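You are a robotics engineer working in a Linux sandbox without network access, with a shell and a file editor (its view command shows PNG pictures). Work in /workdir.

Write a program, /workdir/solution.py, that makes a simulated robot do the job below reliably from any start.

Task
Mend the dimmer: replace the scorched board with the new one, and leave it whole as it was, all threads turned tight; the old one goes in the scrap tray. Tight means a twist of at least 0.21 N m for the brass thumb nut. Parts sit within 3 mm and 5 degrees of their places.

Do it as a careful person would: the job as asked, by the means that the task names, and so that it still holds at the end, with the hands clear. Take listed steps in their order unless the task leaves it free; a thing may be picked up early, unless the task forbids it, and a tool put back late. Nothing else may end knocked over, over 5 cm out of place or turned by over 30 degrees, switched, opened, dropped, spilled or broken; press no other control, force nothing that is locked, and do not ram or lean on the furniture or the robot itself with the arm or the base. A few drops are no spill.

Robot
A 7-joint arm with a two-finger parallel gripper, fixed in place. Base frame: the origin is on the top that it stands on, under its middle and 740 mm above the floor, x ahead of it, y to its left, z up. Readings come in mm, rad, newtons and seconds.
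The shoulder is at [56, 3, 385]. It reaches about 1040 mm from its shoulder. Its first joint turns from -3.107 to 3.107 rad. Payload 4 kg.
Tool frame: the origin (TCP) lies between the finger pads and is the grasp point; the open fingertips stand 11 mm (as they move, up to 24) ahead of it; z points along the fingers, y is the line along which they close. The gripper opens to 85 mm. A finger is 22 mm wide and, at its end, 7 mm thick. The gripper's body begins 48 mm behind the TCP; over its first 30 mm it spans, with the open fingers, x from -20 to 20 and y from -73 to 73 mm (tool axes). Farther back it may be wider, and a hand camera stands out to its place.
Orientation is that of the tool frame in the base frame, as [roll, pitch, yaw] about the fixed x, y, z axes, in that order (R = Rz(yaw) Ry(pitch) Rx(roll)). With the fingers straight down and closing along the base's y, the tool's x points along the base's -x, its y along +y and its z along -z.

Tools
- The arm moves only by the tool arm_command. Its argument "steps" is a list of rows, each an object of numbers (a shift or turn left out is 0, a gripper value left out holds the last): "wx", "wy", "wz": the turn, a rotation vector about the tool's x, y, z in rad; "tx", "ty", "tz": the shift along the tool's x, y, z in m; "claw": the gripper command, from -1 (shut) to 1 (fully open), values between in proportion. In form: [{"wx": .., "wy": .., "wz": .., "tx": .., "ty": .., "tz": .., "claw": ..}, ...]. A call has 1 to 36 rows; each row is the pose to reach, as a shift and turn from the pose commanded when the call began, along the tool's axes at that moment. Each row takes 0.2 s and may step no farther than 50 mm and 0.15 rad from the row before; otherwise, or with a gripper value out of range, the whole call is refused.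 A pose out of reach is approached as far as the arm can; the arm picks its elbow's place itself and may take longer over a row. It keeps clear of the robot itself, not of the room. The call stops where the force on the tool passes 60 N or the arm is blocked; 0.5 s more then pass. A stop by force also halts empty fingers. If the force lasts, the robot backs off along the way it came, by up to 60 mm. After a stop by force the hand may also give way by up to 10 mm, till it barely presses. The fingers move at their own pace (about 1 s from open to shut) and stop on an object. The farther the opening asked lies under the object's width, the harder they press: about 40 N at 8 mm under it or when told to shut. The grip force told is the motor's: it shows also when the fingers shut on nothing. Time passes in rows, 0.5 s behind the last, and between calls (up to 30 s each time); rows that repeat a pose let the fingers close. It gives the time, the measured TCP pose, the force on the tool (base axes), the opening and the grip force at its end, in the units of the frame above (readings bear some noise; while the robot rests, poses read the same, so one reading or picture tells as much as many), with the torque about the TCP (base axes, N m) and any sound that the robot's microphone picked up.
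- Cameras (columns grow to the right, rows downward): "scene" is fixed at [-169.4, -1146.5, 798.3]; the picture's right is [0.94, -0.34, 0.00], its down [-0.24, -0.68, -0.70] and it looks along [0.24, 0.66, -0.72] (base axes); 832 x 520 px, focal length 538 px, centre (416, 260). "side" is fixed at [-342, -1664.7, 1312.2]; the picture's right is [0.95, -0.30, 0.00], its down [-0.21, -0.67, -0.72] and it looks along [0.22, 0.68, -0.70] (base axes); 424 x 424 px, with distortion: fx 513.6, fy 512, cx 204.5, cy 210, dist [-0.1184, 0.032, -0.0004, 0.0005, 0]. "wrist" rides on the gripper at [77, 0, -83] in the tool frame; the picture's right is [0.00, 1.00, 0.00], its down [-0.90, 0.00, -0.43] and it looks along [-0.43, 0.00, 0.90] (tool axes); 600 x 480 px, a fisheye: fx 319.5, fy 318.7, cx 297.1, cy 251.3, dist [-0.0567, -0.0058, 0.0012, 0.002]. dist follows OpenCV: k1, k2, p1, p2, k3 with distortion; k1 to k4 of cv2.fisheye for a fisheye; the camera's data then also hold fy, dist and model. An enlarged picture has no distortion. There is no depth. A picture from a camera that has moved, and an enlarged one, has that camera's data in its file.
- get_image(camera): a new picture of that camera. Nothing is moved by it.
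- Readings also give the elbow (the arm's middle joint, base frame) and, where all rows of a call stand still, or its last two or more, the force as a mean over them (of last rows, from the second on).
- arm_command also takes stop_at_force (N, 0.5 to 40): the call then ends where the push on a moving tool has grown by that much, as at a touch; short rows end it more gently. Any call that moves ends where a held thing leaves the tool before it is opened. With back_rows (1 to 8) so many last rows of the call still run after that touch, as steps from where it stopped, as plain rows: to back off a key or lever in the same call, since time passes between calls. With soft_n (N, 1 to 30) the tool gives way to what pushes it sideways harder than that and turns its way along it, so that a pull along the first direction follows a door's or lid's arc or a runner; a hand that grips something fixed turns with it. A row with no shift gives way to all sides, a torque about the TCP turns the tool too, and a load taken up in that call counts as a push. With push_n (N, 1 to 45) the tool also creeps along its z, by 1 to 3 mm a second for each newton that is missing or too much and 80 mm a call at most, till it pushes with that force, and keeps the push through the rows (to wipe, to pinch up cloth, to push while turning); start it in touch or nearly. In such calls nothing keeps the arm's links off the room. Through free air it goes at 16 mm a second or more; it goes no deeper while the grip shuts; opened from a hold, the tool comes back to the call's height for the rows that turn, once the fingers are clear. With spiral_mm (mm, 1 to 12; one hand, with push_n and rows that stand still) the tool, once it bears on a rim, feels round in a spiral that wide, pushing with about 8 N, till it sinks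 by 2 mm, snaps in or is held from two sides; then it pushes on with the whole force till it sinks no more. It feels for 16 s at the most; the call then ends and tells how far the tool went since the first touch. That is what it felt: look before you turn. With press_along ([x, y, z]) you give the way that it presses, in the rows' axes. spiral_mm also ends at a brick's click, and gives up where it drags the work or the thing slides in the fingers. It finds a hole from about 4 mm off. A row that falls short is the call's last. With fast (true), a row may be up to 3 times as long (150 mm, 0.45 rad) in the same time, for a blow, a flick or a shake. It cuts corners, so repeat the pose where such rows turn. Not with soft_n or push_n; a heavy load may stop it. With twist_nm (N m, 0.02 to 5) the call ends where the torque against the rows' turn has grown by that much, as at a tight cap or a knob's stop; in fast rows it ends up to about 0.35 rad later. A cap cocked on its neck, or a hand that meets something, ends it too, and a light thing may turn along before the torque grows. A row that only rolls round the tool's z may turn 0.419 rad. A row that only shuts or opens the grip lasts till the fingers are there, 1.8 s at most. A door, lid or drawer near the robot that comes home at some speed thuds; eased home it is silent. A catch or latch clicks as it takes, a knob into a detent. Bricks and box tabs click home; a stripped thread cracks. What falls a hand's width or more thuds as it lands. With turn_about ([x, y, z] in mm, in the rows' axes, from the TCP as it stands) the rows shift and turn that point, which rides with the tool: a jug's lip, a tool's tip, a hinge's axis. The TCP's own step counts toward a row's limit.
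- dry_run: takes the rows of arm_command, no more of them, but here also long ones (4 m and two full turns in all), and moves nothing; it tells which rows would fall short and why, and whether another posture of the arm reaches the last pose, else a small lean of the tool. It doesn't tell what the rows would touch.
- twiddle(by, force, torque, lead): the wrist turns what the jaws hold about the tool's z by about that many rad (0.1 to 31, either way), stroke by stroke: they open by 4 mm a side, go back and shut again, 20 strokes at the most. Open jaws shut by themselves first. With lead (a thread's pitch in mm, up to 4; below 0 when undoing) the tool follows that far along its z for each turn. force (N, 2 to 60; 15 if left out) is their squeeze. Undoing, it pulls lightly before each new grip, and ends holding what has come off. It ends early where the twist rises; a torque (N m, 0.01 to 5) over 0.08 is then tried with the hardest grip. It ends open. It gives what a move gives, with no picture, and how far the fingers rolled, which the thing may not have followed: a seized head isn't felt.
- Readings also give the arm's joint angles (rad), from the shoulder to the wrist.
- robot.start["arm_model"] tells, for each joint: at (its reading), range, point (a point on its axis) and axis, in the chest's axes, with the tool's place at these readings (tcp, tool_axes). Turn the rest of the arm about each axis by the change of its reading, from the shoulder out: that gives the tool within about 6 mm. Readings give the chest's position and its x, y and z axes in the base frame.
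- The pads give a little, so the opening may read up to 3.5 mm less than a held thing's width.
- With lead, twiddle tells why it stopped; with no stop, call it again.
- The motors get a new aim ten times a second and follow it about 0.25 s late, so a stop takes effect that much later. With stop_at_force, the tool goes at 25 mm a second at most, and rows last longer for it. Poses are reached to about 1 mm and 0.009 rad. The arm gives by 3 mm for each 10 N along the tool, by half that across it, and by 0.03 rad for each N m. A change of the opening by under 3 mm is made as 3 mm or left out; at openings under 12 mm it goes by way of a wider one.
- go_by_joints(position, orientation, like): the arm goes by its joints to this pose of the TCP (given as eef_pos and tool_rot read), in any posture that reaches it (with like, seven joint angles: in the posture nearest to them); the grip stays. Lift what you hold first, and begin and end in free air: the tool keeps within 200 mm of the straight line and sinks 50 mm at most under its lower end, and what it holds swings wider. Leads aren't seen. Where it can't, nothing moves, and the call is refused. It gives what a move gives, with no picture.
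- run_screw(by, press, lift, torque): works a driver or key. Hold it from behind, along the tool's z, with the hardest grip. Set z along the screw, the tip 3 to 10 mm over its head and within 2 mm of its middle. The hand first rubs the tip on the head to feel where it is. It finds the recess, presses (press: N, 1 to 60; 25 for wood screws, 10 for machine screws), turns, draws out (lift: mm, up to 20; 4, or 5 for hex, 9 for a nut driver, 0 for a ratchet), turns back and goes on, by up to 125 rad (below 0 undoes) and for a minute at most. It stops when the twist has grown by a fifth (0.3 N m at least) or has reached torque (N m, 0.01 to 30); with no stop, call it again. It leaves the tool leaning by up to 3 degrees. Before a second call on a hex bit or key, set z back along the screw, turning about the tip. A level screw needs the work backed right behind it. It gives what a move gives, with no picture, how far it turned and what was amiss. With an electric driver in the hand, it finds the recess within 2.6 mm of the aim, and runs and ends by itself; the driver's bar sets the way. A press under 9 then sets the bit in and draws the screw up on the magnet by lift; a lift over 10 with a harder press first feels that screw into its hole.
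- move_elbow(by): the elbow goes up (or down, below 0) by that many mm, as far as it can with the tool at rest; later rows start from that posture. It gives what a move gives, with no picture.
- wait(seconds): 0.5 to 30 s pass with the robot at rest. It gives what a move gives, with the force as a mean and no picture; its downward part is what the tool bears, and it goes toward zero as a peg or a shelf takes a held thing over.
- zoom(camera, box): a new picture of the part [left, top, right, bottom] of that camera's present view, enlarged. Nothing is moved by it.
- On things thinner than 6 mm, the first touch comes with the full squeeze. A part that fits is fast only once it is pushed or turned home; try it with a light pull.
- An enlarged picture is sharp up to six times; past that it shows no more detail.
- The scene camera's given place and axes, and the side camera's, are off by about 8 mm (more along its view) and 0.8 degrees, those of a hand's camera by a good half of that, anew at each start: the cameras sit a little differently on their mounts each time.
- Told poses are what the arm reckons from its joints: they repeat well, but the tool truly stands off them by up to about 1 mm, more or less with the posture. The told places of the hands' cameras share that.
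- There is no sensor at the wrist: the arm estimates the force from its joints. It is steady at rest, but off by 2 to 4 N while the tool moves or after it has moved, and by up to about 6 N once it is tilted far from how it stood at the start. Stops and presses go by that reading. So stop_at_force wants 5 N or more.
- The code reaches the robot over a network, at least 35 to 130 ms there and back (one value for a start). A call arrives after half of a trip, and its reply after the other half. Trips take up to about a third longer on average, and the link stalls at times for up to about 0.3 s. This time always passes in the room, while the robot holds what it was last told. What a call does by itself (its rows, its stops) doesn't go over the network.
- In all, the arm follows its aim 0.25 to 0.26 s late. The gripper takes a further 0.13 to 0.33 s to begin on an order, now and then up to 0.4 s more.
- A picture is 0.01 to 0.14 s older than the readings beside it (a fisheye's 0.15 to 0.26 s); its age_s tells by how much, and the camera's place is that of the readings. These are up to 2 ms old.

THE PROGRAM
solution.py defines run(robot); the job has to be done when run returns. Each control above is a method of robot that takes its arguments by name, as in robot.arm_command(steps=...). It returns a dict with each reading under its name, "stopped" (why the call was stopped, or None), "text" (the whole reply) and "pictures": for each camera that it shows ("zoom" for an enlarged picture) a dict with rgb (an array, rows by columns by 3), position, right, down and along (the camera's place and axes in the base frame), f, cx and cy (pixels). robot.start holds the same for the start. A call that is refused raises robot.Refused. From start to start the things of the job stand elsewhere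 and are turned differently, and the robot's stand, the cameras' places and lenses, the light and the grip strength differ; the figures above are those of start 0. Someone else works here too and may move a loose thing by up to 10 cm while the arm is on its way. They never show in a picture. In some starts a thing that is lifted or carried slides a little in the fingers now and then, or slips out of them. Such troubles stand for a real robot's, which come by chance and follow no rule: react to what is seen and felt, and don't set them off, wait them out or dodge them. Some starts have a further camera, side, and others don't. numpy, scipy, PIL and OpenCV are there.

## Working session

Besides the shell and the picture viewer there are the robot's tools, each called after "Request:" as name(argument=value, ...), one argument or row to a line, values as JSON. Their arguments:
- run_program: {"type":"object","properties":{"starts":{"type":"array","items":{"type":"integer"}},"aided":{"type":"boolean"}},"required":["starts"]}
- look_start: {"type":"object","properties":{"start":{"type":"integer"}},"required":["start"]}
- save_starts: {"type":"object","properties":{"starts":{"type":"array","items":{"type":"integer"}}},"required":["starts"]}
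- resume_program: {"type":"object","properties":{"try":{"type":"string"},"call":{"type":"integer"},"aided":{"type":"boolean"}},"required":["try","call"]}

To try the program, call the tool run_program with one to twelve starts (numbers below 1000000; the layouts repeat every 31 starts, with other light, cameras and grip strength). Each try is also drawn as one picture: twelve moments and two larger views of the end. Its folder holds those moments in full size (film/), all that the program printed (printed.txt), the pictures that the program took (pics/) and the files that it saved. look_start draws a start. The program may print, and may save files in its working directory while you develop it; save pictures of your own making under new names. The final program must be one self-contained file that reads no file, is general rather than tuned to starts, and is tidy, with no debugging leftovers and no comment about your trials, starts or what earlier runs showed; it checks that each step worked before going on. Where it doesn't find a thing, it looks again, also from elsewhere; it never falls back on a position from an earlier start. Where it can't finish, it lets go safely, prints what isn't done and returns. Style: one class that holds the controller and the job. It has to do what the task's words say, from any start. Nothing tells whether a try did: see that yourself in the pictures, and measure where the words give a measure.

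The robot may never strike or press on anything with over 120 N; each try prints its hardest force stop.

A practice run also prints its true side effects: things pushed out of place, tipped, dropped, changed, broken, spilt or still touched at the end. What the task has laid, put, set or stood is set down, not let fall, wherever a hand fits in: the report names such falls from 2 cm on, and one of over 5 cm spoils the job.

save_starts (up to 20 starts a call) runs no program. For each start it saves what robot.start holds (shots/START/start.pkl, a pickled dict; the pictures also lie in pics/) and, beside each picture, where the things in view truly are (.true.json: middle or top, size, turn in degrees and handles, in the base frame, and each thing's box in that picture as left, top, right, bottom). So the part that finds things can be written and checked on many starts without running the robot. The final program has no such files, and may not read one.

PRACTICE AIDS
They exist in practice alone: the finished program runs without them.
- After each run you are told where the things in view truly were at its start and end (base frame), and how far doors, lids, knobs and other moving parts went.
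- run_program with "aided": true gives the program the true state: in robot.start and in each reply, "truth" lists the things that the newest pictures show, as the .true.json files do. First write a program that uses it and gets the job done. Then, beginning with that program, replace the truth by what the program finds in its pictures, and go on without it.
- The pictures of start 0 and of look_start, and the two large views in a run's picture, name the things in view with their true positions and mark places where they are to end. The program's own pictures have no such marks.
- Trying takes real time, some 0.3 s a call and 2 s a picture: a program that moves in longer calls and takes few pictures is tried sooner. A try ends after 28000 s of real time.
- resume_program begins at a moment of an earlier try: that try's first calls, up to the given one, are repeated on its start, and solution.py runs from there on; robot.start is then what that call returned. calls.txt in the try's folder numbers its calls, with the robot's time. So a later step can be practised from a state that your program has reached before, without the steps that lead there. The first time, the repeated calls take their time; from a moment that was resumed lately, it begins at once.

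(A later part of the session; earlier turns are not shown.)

View /workdir/v/a.png

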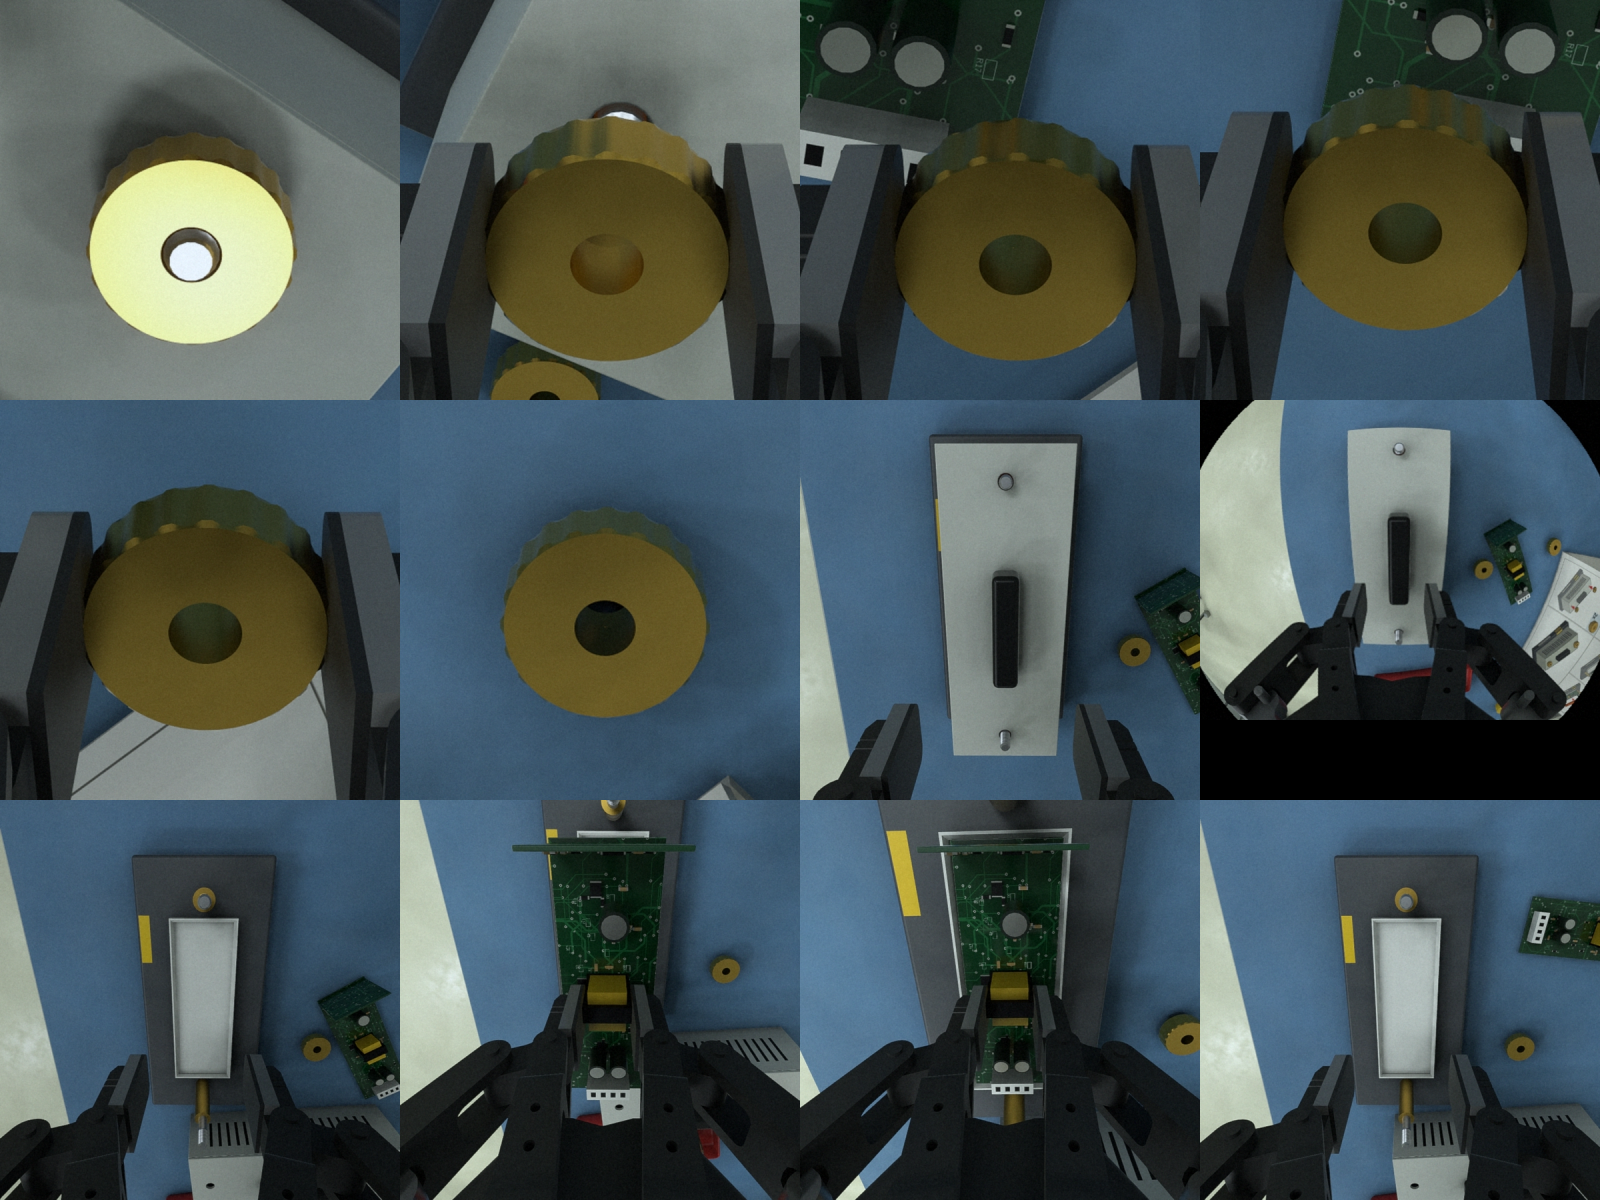

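```bash
cd /workdir && cmp solution.py final069.py && echo same && wc -l solution.py && python3 -c "import ast;ast.parse(open('solution.py').read());print('ok')" && grep -n "open(\|truth\|pickle\|imwrite\|np.save\|np.load\|start 0\|trial" solution.py | head -20; grep -n "^class \|^def \|^import\|^from" solution.py
```

```text
same
1771 solution.py
ok
8:from contextlib import suppress
9:from functools import lru_cache, partial
10:from itertools import groupby, product
11:from types import SimpleNamespace
13:import cv2
14:import numpy as np
15:from numpy.linalg import inv, norm
16:from scipy.optimize import least_squares
17:from scipy.spatial.transform import Rotation
25:def frame(shift=(0, 0, 0), turn=(0, 0, 0)):
33:def flat(x=0, y=0, z=0, yaw=0):
38:def downward(yaw, lean=0):
43:def rolled(degrees, y=0, z=0):
47:def raised(pose, height):
51:def nudged(pose, change):
55:def change_between(start, end):
61:def euler(pose, axes):
65:def distance(one, other):
69:def heading(pose):
73:def tilt(pose):
77:def slant(tool):
82:def spun_level(pose):
87:def backed(tool, length):
93:def wrap(angle):
97:def carry(pose, points):
102:def lattice(*axes):
107:def solid(x, y, bottom, top, length, width=None, colours=(), sharp=True):
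114:def walls(bottom, top, length, width, thickness, **options):
120:def outline(body, z, spacing, grow=0):
139:def rims(body, spacing, grow=0, stretch=0):
145:def covers(body, points, grow=0):
153:def filling(body, spacing, heights, grow=0):
162:def hidden(eye, points, bodies):
281:def hand(gap):
294:def skin(bodies, grow=0):
305:def hand_skin(gap):
310:def touches(name, points):
317:def spare_grips(name, kind):
329:def gripping(tips, lean):
336:def grasps(name, kind=PLAIN):
351:def pinches(name, pose):
363:def lying(name, degrees):
370:def size(name):
375:def core(name):
380:def corners(name):
384:def mismatch(name, pose, goal):
390:def cells(points):
396:def stamp(heights, bodies, grow):
409:def widened(image, length):
415:def inland(mask):
422:def make_view(picture, mount=np.zeros(6)):
435:def project(view, points):
446:def sample(image, pixels, mode=cv2.INTER_NEAREST):
454:def blank_out(view, pose, bodies):
465:def colour_mask(view, colour):
483:def probes(bodies):
500:def search(views, bodies, near, span, yaws, shunned=()):
538:def facets(body):
553:def swarm(score, places, body):
570:def visible_edges(view, bodies, pose, others):
593:def edge_candidates(view, edges, pose, reach):
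617:def edge_evidence(view, bodies, others, pose, pivot, reach):
631:def rough_step(offsets, strength, slopes, doubt, reach):
642:def fit(views, bodies, pose, doubt, reach=6, others=(), pivot=None):
681:class DimmerRepair:
1770:def run(robot):
```

Request:
run_program(
  starts=[218,219,220,221,222,223,224,225,226,227,228,229],
  aided=false,
)

```text
start 218: the program ran to its end; ended at 1518 s after 714 calls; force stops 0; side effects: none; picture: runs/070_start218/film.png
truly, at the start (base frame, mm): dimmer chassis middle [406.0, -481.0, 57.0], turned 146.0 degrees; new board middle [168.0, -467.0, 24.0], turned -14.0 degrees; vented cover middle [406.0, -481.0, 72.0], turned 146.0 degrees; brass thumb nut middle [484.0, -533.0, 103.0], turned 146.0 degrees; brass thumb nut middle [328.0, -429.0, 103.0], turned 146.0 degrees; scrap top [14.0, -279.0, 4.0], turned 153.0 degrees
truly, at the end (base frame, mm): dimmer chassis middle [406.0, -481.0, 57.0], turned 146.0 degrees; new board middle [407.0, -481.0, 54.0], turned 146.0 degrees; vented cover middle [407.0, -481.0, 72.0], turned 147.0 degrees; brass thumb nut middle [484.0, -533.0, 103.0], turned -82.0 degrees; brass thumb nut middle [328.0, -429.0, 103.0], turned 103.0 degrees; scorched board middle [14.0, -280.0, 28.0], turned -26.0 degrees; scrap top [14.0, -279.0, 4.0], turned 153.0 degrees; scrap tray middle [14.0, -279.0, 13.0], turned 153.0 degrees; leaflet middle [-63.0, -611.0, 133.0], turned 134.0 degrees
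Trouble: the second nut is not between the fingers.
Trouble: the second nut is not between the fingers.
The dimmer is mended.

start 219: the program ran to its end; ended at 1317 s after 676 calls; force stops 0; side effects: none; picture: runs/070_start219/film.png
truly, at the start (base frame, mm): dimmer chassis middle [449.0, 469.0, 57.0], turned -147.0 degrees; new board middle [551.0, 330.0, 24.0], turned -128.0 degrees; vented cover middle [448.0, 469.0, 72.0], turned -147.0 degrees; brass thumb nut middle [527.0, 521.0, 103.0], turned -147.0 degrees; brass thumb nut middle [370.0, 418.0, 103.0], turned -147.0 degrees; scrap top [323.0, 147.0, 4.0], turned 25.0 degrees
truly, at the end (base frame, mm): dimmer chassis middle [448.0, 469.0, 57.0], turned -147.0 degrees; new board middle [448.0, 470.0, 54.0], turned -147.0 degrees; vented cover middle [449.0, 469.0, 72.0], turned -146.0 degrees; brass thumb nut middle [527.0, 521.0, 103.0], turned 39.0 degrees; brass thumb nut middle [370.0, 418.0, 103.0], turned 136.0 degrees; scorched board middle [323.0, 148.0, 28.0], turned -154.0 degrees; scrap top [323.0, 147.0, 4.0], turned 25.0 degrees; scrap tray middle [323.0, 147.0, 13.0], turned 25.0 degrees; leaflet middle [503.0, 29.0, 133.0], turned -132.0 degrees
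Trouble: the second nut is not between the fingers.
The dimmer is mended.

start 220: the program ran to its end; ended at 1185 s after 648 calls; force stops 0; side effects: none; picture: runs/070_start220/film.png
truly, at the start (base frame, mm): dimmer chassis middle [383.0, -17.0, 57.0], turned -9.0 degrees; new board middle [204.0, 160.0, 24.0], turned 14.0 degrees; vented cover middle [383.0, -17.0, 72.0], turned -9.0 degrees; brass thumb nut middle [290.0, -2.0, 103.0], turned -9.0 degrees; brass thumb nut middle [476.0, -31.0, 103.0], turned -9.0 degrees; scrap top [666.0, -34.0, 4.0], turned 4.0 degrees
truly, at the end (base frame, mm): dimmer chassis middle [383.0, -17.0, 57.0], turned -9.0 degrees; new board middle [383.0, -17.0, 54.0], turned -9.0 degrees; vented cover middle [383.0, -17.0, 72.0], turned -9.0 degrees; brass thumb nut middle [290.0, -3.0, 103.0], turned 131.0 degrees; brass thumb nut middle [476.0, -31.0, 103.0], turned 132.0 degrees; scorched board middle [668.0, -35.0, 28.0], turned 4.0 degrees; scrap top [666.0, -34.0, 4.0], turned 4.0 degrees; scrap tray middle [666.0, -34.0, 13.0], turned 4.0 degrees; leaflet middle [437.0, 352.0, 133.0], turned 8.0 degrees
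Trouble: the fingers missed the second nut.
The dimmer is mended.

start 221: the program ran to its end; ended at 1037 s after 563 calls; force stops 0; side effects: none; picture: runs/070_start221/film.png
truly, at the start (base frame, mm): dimmer chassis middle [398.0, 60.0, 57.0], turned -29.0 degrees; new board middle [182.0, 117.0, 24.0], turned -93.0 degrees; vented cover middle [398.0, 60.0, 72.0], turned -29.0 degrees; brass thumb nut middle [316.0, 106.0, 103.0], turned -29.0 degrees; brass thumb nut middle [480.0, 14.0, 103.0], turned -29.0 degrees; scrap top [735.0, 123.0, 4.0], turned -6.0 degrees
truly, at the end (base frame, mm): dimmer chassis middle [397.0, 59.0, 57.0], turned -29.0 degrees; new board middle [396.0, 59.0, 54.0], turned -29.0 degrees; vented cover middle [397.0, 60.0, 72.0], turned -29.0 degrees; brass thumb nut middle [315.0, 105.0, 103.0], turned -86.0 degrees; brass thumb nut middle [479.0, 13.0, 103.0], turned 24.0 degrees; scorched board middle [737.0, 123.0, 28.0], turned -6.0 degrees; scrap top [735.0, 123.0, 4.0], turned -6.0 degrees; scrap tray middle [735.0, 123.0, 13.0], turned -6.0 degrees; leaflet middle [371.0, 397.0, 133.0], turned -9.0 degrees
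The dimmer is mended.

start 222: the program ran to its end; ended at 1366 s after 703 calls; force stops 0; side effects: none; picture: runs/070_start222/film.png
truly, at the start (base frame, mm): dimmer chassis middle [449.0, 78.0, 57.0], turned -54.0 degrees; new board middle [264.0, 70.0, 24.0], turned -79.0 degrees; vented cover middle [449.0, 78.0, 72.0], turned -54.0 degrees; brass thumb nut middle [394.0, 154.0, 103.0], turned -54.0 degrees; brass thumb nut middle [504.0, 2.0, 103.0], turned -54.0 degrees; scrap top [706.0, 120.0, 4.0], turned 8.0 degrees; scrap tray middle [706.0, 120.0, 13.0], turned 8.0 degrees; leaflet middle [467.0, 442.0, 133.0], turned -3.0 degrees
truly, at the end (base frame, mm): dimmer chassis middle [449.0, 78.0, 57.0], turned -54.0 degrees; new board middle [450.0, 77.0, 54.0], turned -54.0 degrees; vented cover middle [449.0, 78.0, 72.0], turned -54.0 degrees; brass thumb nut middle [394.0, 154.0, 103.0], turned -104.0 degrees; brass thumb nut middle [504.0, 1.0, 103.0], turned -114.0 degrees; scorched board middle [707.0, 120.0, 28.0], turned 8.0 degrees; scrap top [706.0, 120.0, 4.0], turned 8.0 degrees; scrap tray middle [706.0, 120.0, 13.0], turned 8.0 degrees
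Trouble: the cover is not between the fingers.
Trouble: the bar is not between the fingers.
Trouble: the fingers missed the bar.
Trouble: the bar is not between the fingers.
The dimmer is mended.

start 223: the program ran to its end; ended at 1067 s after 558 calls; force stops 0; side effects: none; picture: runs/070_start223/film.png
truly, at the start (base frame, mm): dimmer chassis middle [464.0, 76.0, 57.0], turned -45.0 degrees; new board middle [211.0, 64.0, 24.0], turned 86.0 degrees; vented cover middle [464.0, 76.0, 72.0], turned -45.0 degrees; brass thumb nut middle [396.0, 141.0, 103.0], turned -45.0 degrees; brass thumb nut middle [531.0, 10.0, 103.0], turned -45.0 degrees; scrap top [767.0, 110.0, 4.0], turned -25.0 degrees; leaflet middle [541.0, 445.0, 133.0], turned 7.0 degrees; scrap tray middle [767.0, 110.0, 13.0], turned -25.0 degrees
truly, at the end (base frame, mm): dimmer chassis middle [464.0, 76.0, 57.0], turned -45.0 degrees; new board middle [464.0, 76.0, 54.0], turned -44.0 degrees; orange retaining bar middle [296.0, 242.0, 6.0], turned 10.0 degrees; vented cover middle [531.0, 278.0, 48.0], turned 10.0 degrees; brass thumb nut middle [585.0, 135.0, 8.0], turned 18.0 degrees; brass thumb nut middle [227.0, 277.0, 8.0], turned 81.0 degrees; scorched board middle [769.0, 110.0, 28.0], turned -25.0 degrees; scrap top [767.0, 110.0, 4.0], turned -25.0 degrees; leaflet middle [541.0, 445.0, 133.0], turned 7.0 degrees; parts bin middle [-15.0, 456.0, 63.0], turned 3.0 degrees
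Trouble: the second nut is not between the fingers.
Trouble: the new board is not between the fingers.
Trouble: the new board is not between the fingers.
Trouble: the arm was stopped on its way (out of reach).
Trouble: the arm was stopped on its way (out of reach).
Trouble: the arm was stopped on its way (out of reach).
Trouble: the arm was stopped on its way (out of reach).
Trouble: the arm was stopped on its way (out of reach).
Trouble: the arm was stopped on its way (out of reach).
Trouble: the arm was stopped on its way (out of reach).
Trouble: the arm was stopped on its way (out of reach).
Not done: put the bar in; put the cover in; put the first nut in; put the second nut in.

start 224: the program ran to its end; ended at 1320 s after 675 calls; force stops 0; side effects: none; picture: runs/070_start224/film.png
truly, at the start (base frame, mm): dimmer chassis middle [133.0, -655.0, 57.0], turned 75.0 degrees; new board middle [-41.0, -676.0, 24.0], turned 125.0 degrees; vented cover middle [133.0, -655.0, 72.0], turned 75.0 degrees; brass thumb nut middle [108.0, -746.0, 103.0], turned 75.0 degrees; brass thumb nut middle [157.0, -564.0, 103.0], turned 75.0 degrees; scrap top [92.0, -249.0, 4.0], turned -85.0 degrees; leaflet middle [-244.0, -450.0, 133.0], turned 96.0 degrees; scrap tray middle [92.0, -249.0, 13.0], turned -85.0 degrees
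truly, at the end (base frame, mm): dimmer chassis middle [132.0, -655.0, 57.0], turned 75.0 degrees; new board middle [132.0, -655.0, 54.0], turned 75.0 degrees; vented cover middle [132.0, -656.0, 72.0], turned 75.0 degrees; brass thumb nut middle [108.0, -746.0, 103.0], turned -174.0 degrees; brass thumb nut middle [157.0, -564.0, 103.0], turned 161.0 degrees; scorched board middle [91.0, -250.0, 28.0], turned -85.0 degrees; scrap top [92.0, -249.0, 4.0], turned -85.0 degrees; scrap tray middle [92.0, -249.0, 13.0], turned -85.0 degrees; leaflet middle [-244.0, -450.0, 133.0], turned 96.0 degrees
Trouble: the bar is not between the fingers.
The dimmer is mended.

start 225: the program ran to its end; ended at 1022 s after 561 calls; force stops 0; side effects: none; picture: runs/070_start225/film.png
truly, at the start (base frame, mm): dimmer chassis middle [324.0, 517.0, 57.0], turned -153.0 degrees; new board middle [405.0, 361.0, 24.0], turned -162.0 degrees; vented cover middle [324.0, 517.0, 72.0], turned -153.0 degrees; brass thumb nut middle [408.0, 559.0, 103.0], turned -153.0 degrees; brass thumb nut middle [240.0, 474.0, 103.0], turned -153.0 degrees; scrap top [142.0, 296.0, 4.0], turned 120.0 degrees; leaflet middle [409.0, 92.0, 133.0], turned -134.0 degrees
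truly, at the end (base frame, mm): dimmer chassis middle [324.0, 516.0, 57.0], turned -153.0 degrees; new board middle [325.0, 517.0, 54.0], turned -153.0 degrees; vented cover middle [325.0, 517.0, 72.0], turned -153.0 degrees; brass thumb nut middle [408.0, 559.0, 103.0], turned 112.0 degrees; brass thumb nut middle [240.0, 474.0, 103.0], turned 58.0 degrees; scorched board middle [141.0, 297.0, 28.0], turned -60.0 degrees; scrap top [142.0, 296.0, 4.0], turned 120.0 degrees; scrap tray middle [142.0, 296.0, 13.0], turned 120.0 degrees; leaflet middle [409.0, 92.0, 133.0], turned -134.0 degrees
Trouble: the fingers missed the second nut.
The dimmer is mended.

start 226: the program ran to its end; ended at 1222 s after 677 calls; force stops 0; side effects: none; picture: runs/070_start226/film.png
truly, at the start (base frame, mm): dimmer chassis middle [494.0, 111.0, 57.0], turned -30.0 degrees; new board middle [261.0, 239.0, 24.0], turned 22.0 degrees; vented cover middle [494.0, 111.0, 72.0], turned -30.0 degrees; brass thumb nut middle [413.0, 158.0, 103.0], turned -30.0 degrees; brass thumb nut middle [576.0, 64.0, 103.0], turned -30.0 degrees; scrap top [807.0, 135.0, 4.0], turned -27.0 degrees; leaflet middle [592.0, 379.0, 133.0], turned -4.0 degrees
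truly, at the end (base frame, mm): dimmer chassis middle [494.0, 110.0, 57.0], turned -30.0 degrees; new board middle [494.0, 110.0, 54.0], turned -30.0 degrees; vented cover middle [495.0, 111.0, 72.0], turned -30.0 degrees; brass thumb nut middle [413.0, 158.0, 103.0], turned 1.0 degrees; brass thumb nut middle [576.0, 63.0, 103.0], turned 19.0 degrees; scorched board middle [795.0, 142.0, 28.0], turned -27.0 degrees; scrap top [807.0, 135.0, 4.0], turned -27.0 degrees; scrap tray middle [807.0, 135.0, 13.0], turned -27.0 degrees; leaflet middle [592.0, 379.0, 133.0], turned -4.0 degrees
Trouble: the cover is not between the fingers.
The dimmer is mended.

start 227: the program ran to its end; ended at 946 s after 534 calls; force stops 0; side effects: none; picture: runs/070_start227/film.png
truly, at the start (base frame, mm): dimmer chassis middle [363.0, 360.0, 57.0], turned 55.0 degrees; new board middle [122.0, 266.0, 24.0], turned 88.0 degrees; vented cover middle [363.0, 360.0, 72.0], turned 55.0 degrees; brass thumb nut middle [309.0, 283.0, 103.0], turned 55.0 degrees; brass thumb nut middle [417.0, 436.0, 103.0], turned 55.0 degrees; scrap top [534.0, 608.0, 4.0], turned 41.0 degrees
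truly, at the end (base frame, mm): dimmer chassis middle [363.0, 360.0, 57.0], turned 55.0 degrees; new board middle [363.0, 360.0, 54.0], turned 55.0 degrees; vented cover middle [362.0, 359.0, 72.0], turned 55.0 degrees; brass thumb nut middle [308.0, 283.0, 103.0], turned 146.0 degrees; brass thumb nut middle [417.0, 436.0, 103.0], turned 83.0 degrees; scorched board middle [524.0, 598.0, 28.0], turned 41.0 degrees; scrap top [534.0, 608.0, 4.0], turned 41.0 degrees; scrap tray middle [534.0, 608.0, 13.0], turned 41.0 degrees; leaflet middle [45.0, 571.0, 133.0], turned 59.0 degrees
The dimmer is mended.

start 228: the program ran to its end; ended at 1005 s after 391 calls; force stops 0; side effects: none; picture: runs/070_start228/film.png
truly, at the start (base frame, mm): dimmer chassis middle [339.0, 529.0, 57.0], turned -120.0 degrees; new board middle [545.0, 527.0, 24.0], turned -146.0 degrees; vented cover middle [339.0, 529.0, 72.0], turned -120.0 degrees; brass thumb nut middle [386.0, 610.0, 103.0], turned -120.0 degrees; brass thumb nut middle [292.0, 447.0, 103.0], turned -120.0 degrees; scrap top [175.0, 306.0, 4.0], turned 158.0 degrees; scrap tray middle [175.0, 306.0, 13.0], turned 158.0 degrees
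truly, at the end (base frame, mm): dimmer chassis middle [339.0, 529.0, 57.0], turned -120.0 degrees; new board middle [545.0, 527.0, 24.0], turned -146.0 degrees; orange retaining bar middle [190.0, 405.0, 6.0], turned 160.0 degrees; vented cover middle [388.0, 351.0, 48.0], turned -120.0 degrees; brass thumb nut middle [461.0, 549.0, 8.0], turned -101.0 degrees; brass thumb nut middle [262.0, 189.0, 8.0], turned 166.0 degrees; scorched board middle [340.0, 528.0, 54.0], turned -120.0 degrees; scrap top [175.0, 306.0, 4.0], turned 158.0 degrees; scrap tray middle [175.0, 306.0, 13.0], turned 158.0 degrees
Trouble: the old board is not between the fingers.
Trouble: there is no way to move the old board.
Trouble: there is no way to move the old board.
Trouble: there is no way to move the old board.
Trouble: there is no way to move the old board.
Trouble: there is no way to move the old board.
Trouble: there is no way to move the old board.
Trouble: there is no way to move the old board.
Not done: take the old board out; put the new board in; put the bar in; put the cover in; put the first nut in; put the second nut in.

start 229: the program ran to its end; ended at 1348 s after 680 calls; force stops 0; side effects: none; picture: runs/070_start229/film.png
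truly, at the start (base frame, mm): dimmer chassis middle [396.0, 178.0, 57.0], turned -24.0 degrees; new board middle [181.0, 122.0, 24.0], turned 107.0 degrees; vented cover middle [396.0, 178.0, 72.0], turned -24.0 degrees; brass thumb nut middle [311.0, 217.0, 103.0], turned -24.0 degrees; brass thumb nut middle [482.0, 140.0, 103.0], turned -24.0 degrees; scrap top [722.0, 122.0, 4.0], turned 10.0 degrees; leaflet middle [374.0, 412.0, 133.0], turned -1.0 degrees
truly, at the end (base frame, mm): dimmer chassis middle [396.0, 178.0, 57.0], turned -25.0 degrees; new board middle [395.0, 178.0, 54.0], turned -25.0 degrees; vented cover middle [396.0, 178.0, 72.0], turned -25.0 degrees; brass thumb nut middle [310.0, 218.0, 103.0], turned -106.0 degrees; brass thumb nut middle [481.0, 139.0, 103.0], turned -7.0 degrees; scorched board middle [724.0, 118.0, 28.0], turned 11.0 degrees; scrap top [722.0, 122.0, 4.0], turned 10.0 degrees; leaflet middle [374.0, 412.0, 133.0], turned -1.0 degrees; scrap tray middle [722.0, 122.0, 13.0], turned 10.0 degrees
Trouble: the first nut is not between the fingers.
The dimmer is mended.
```

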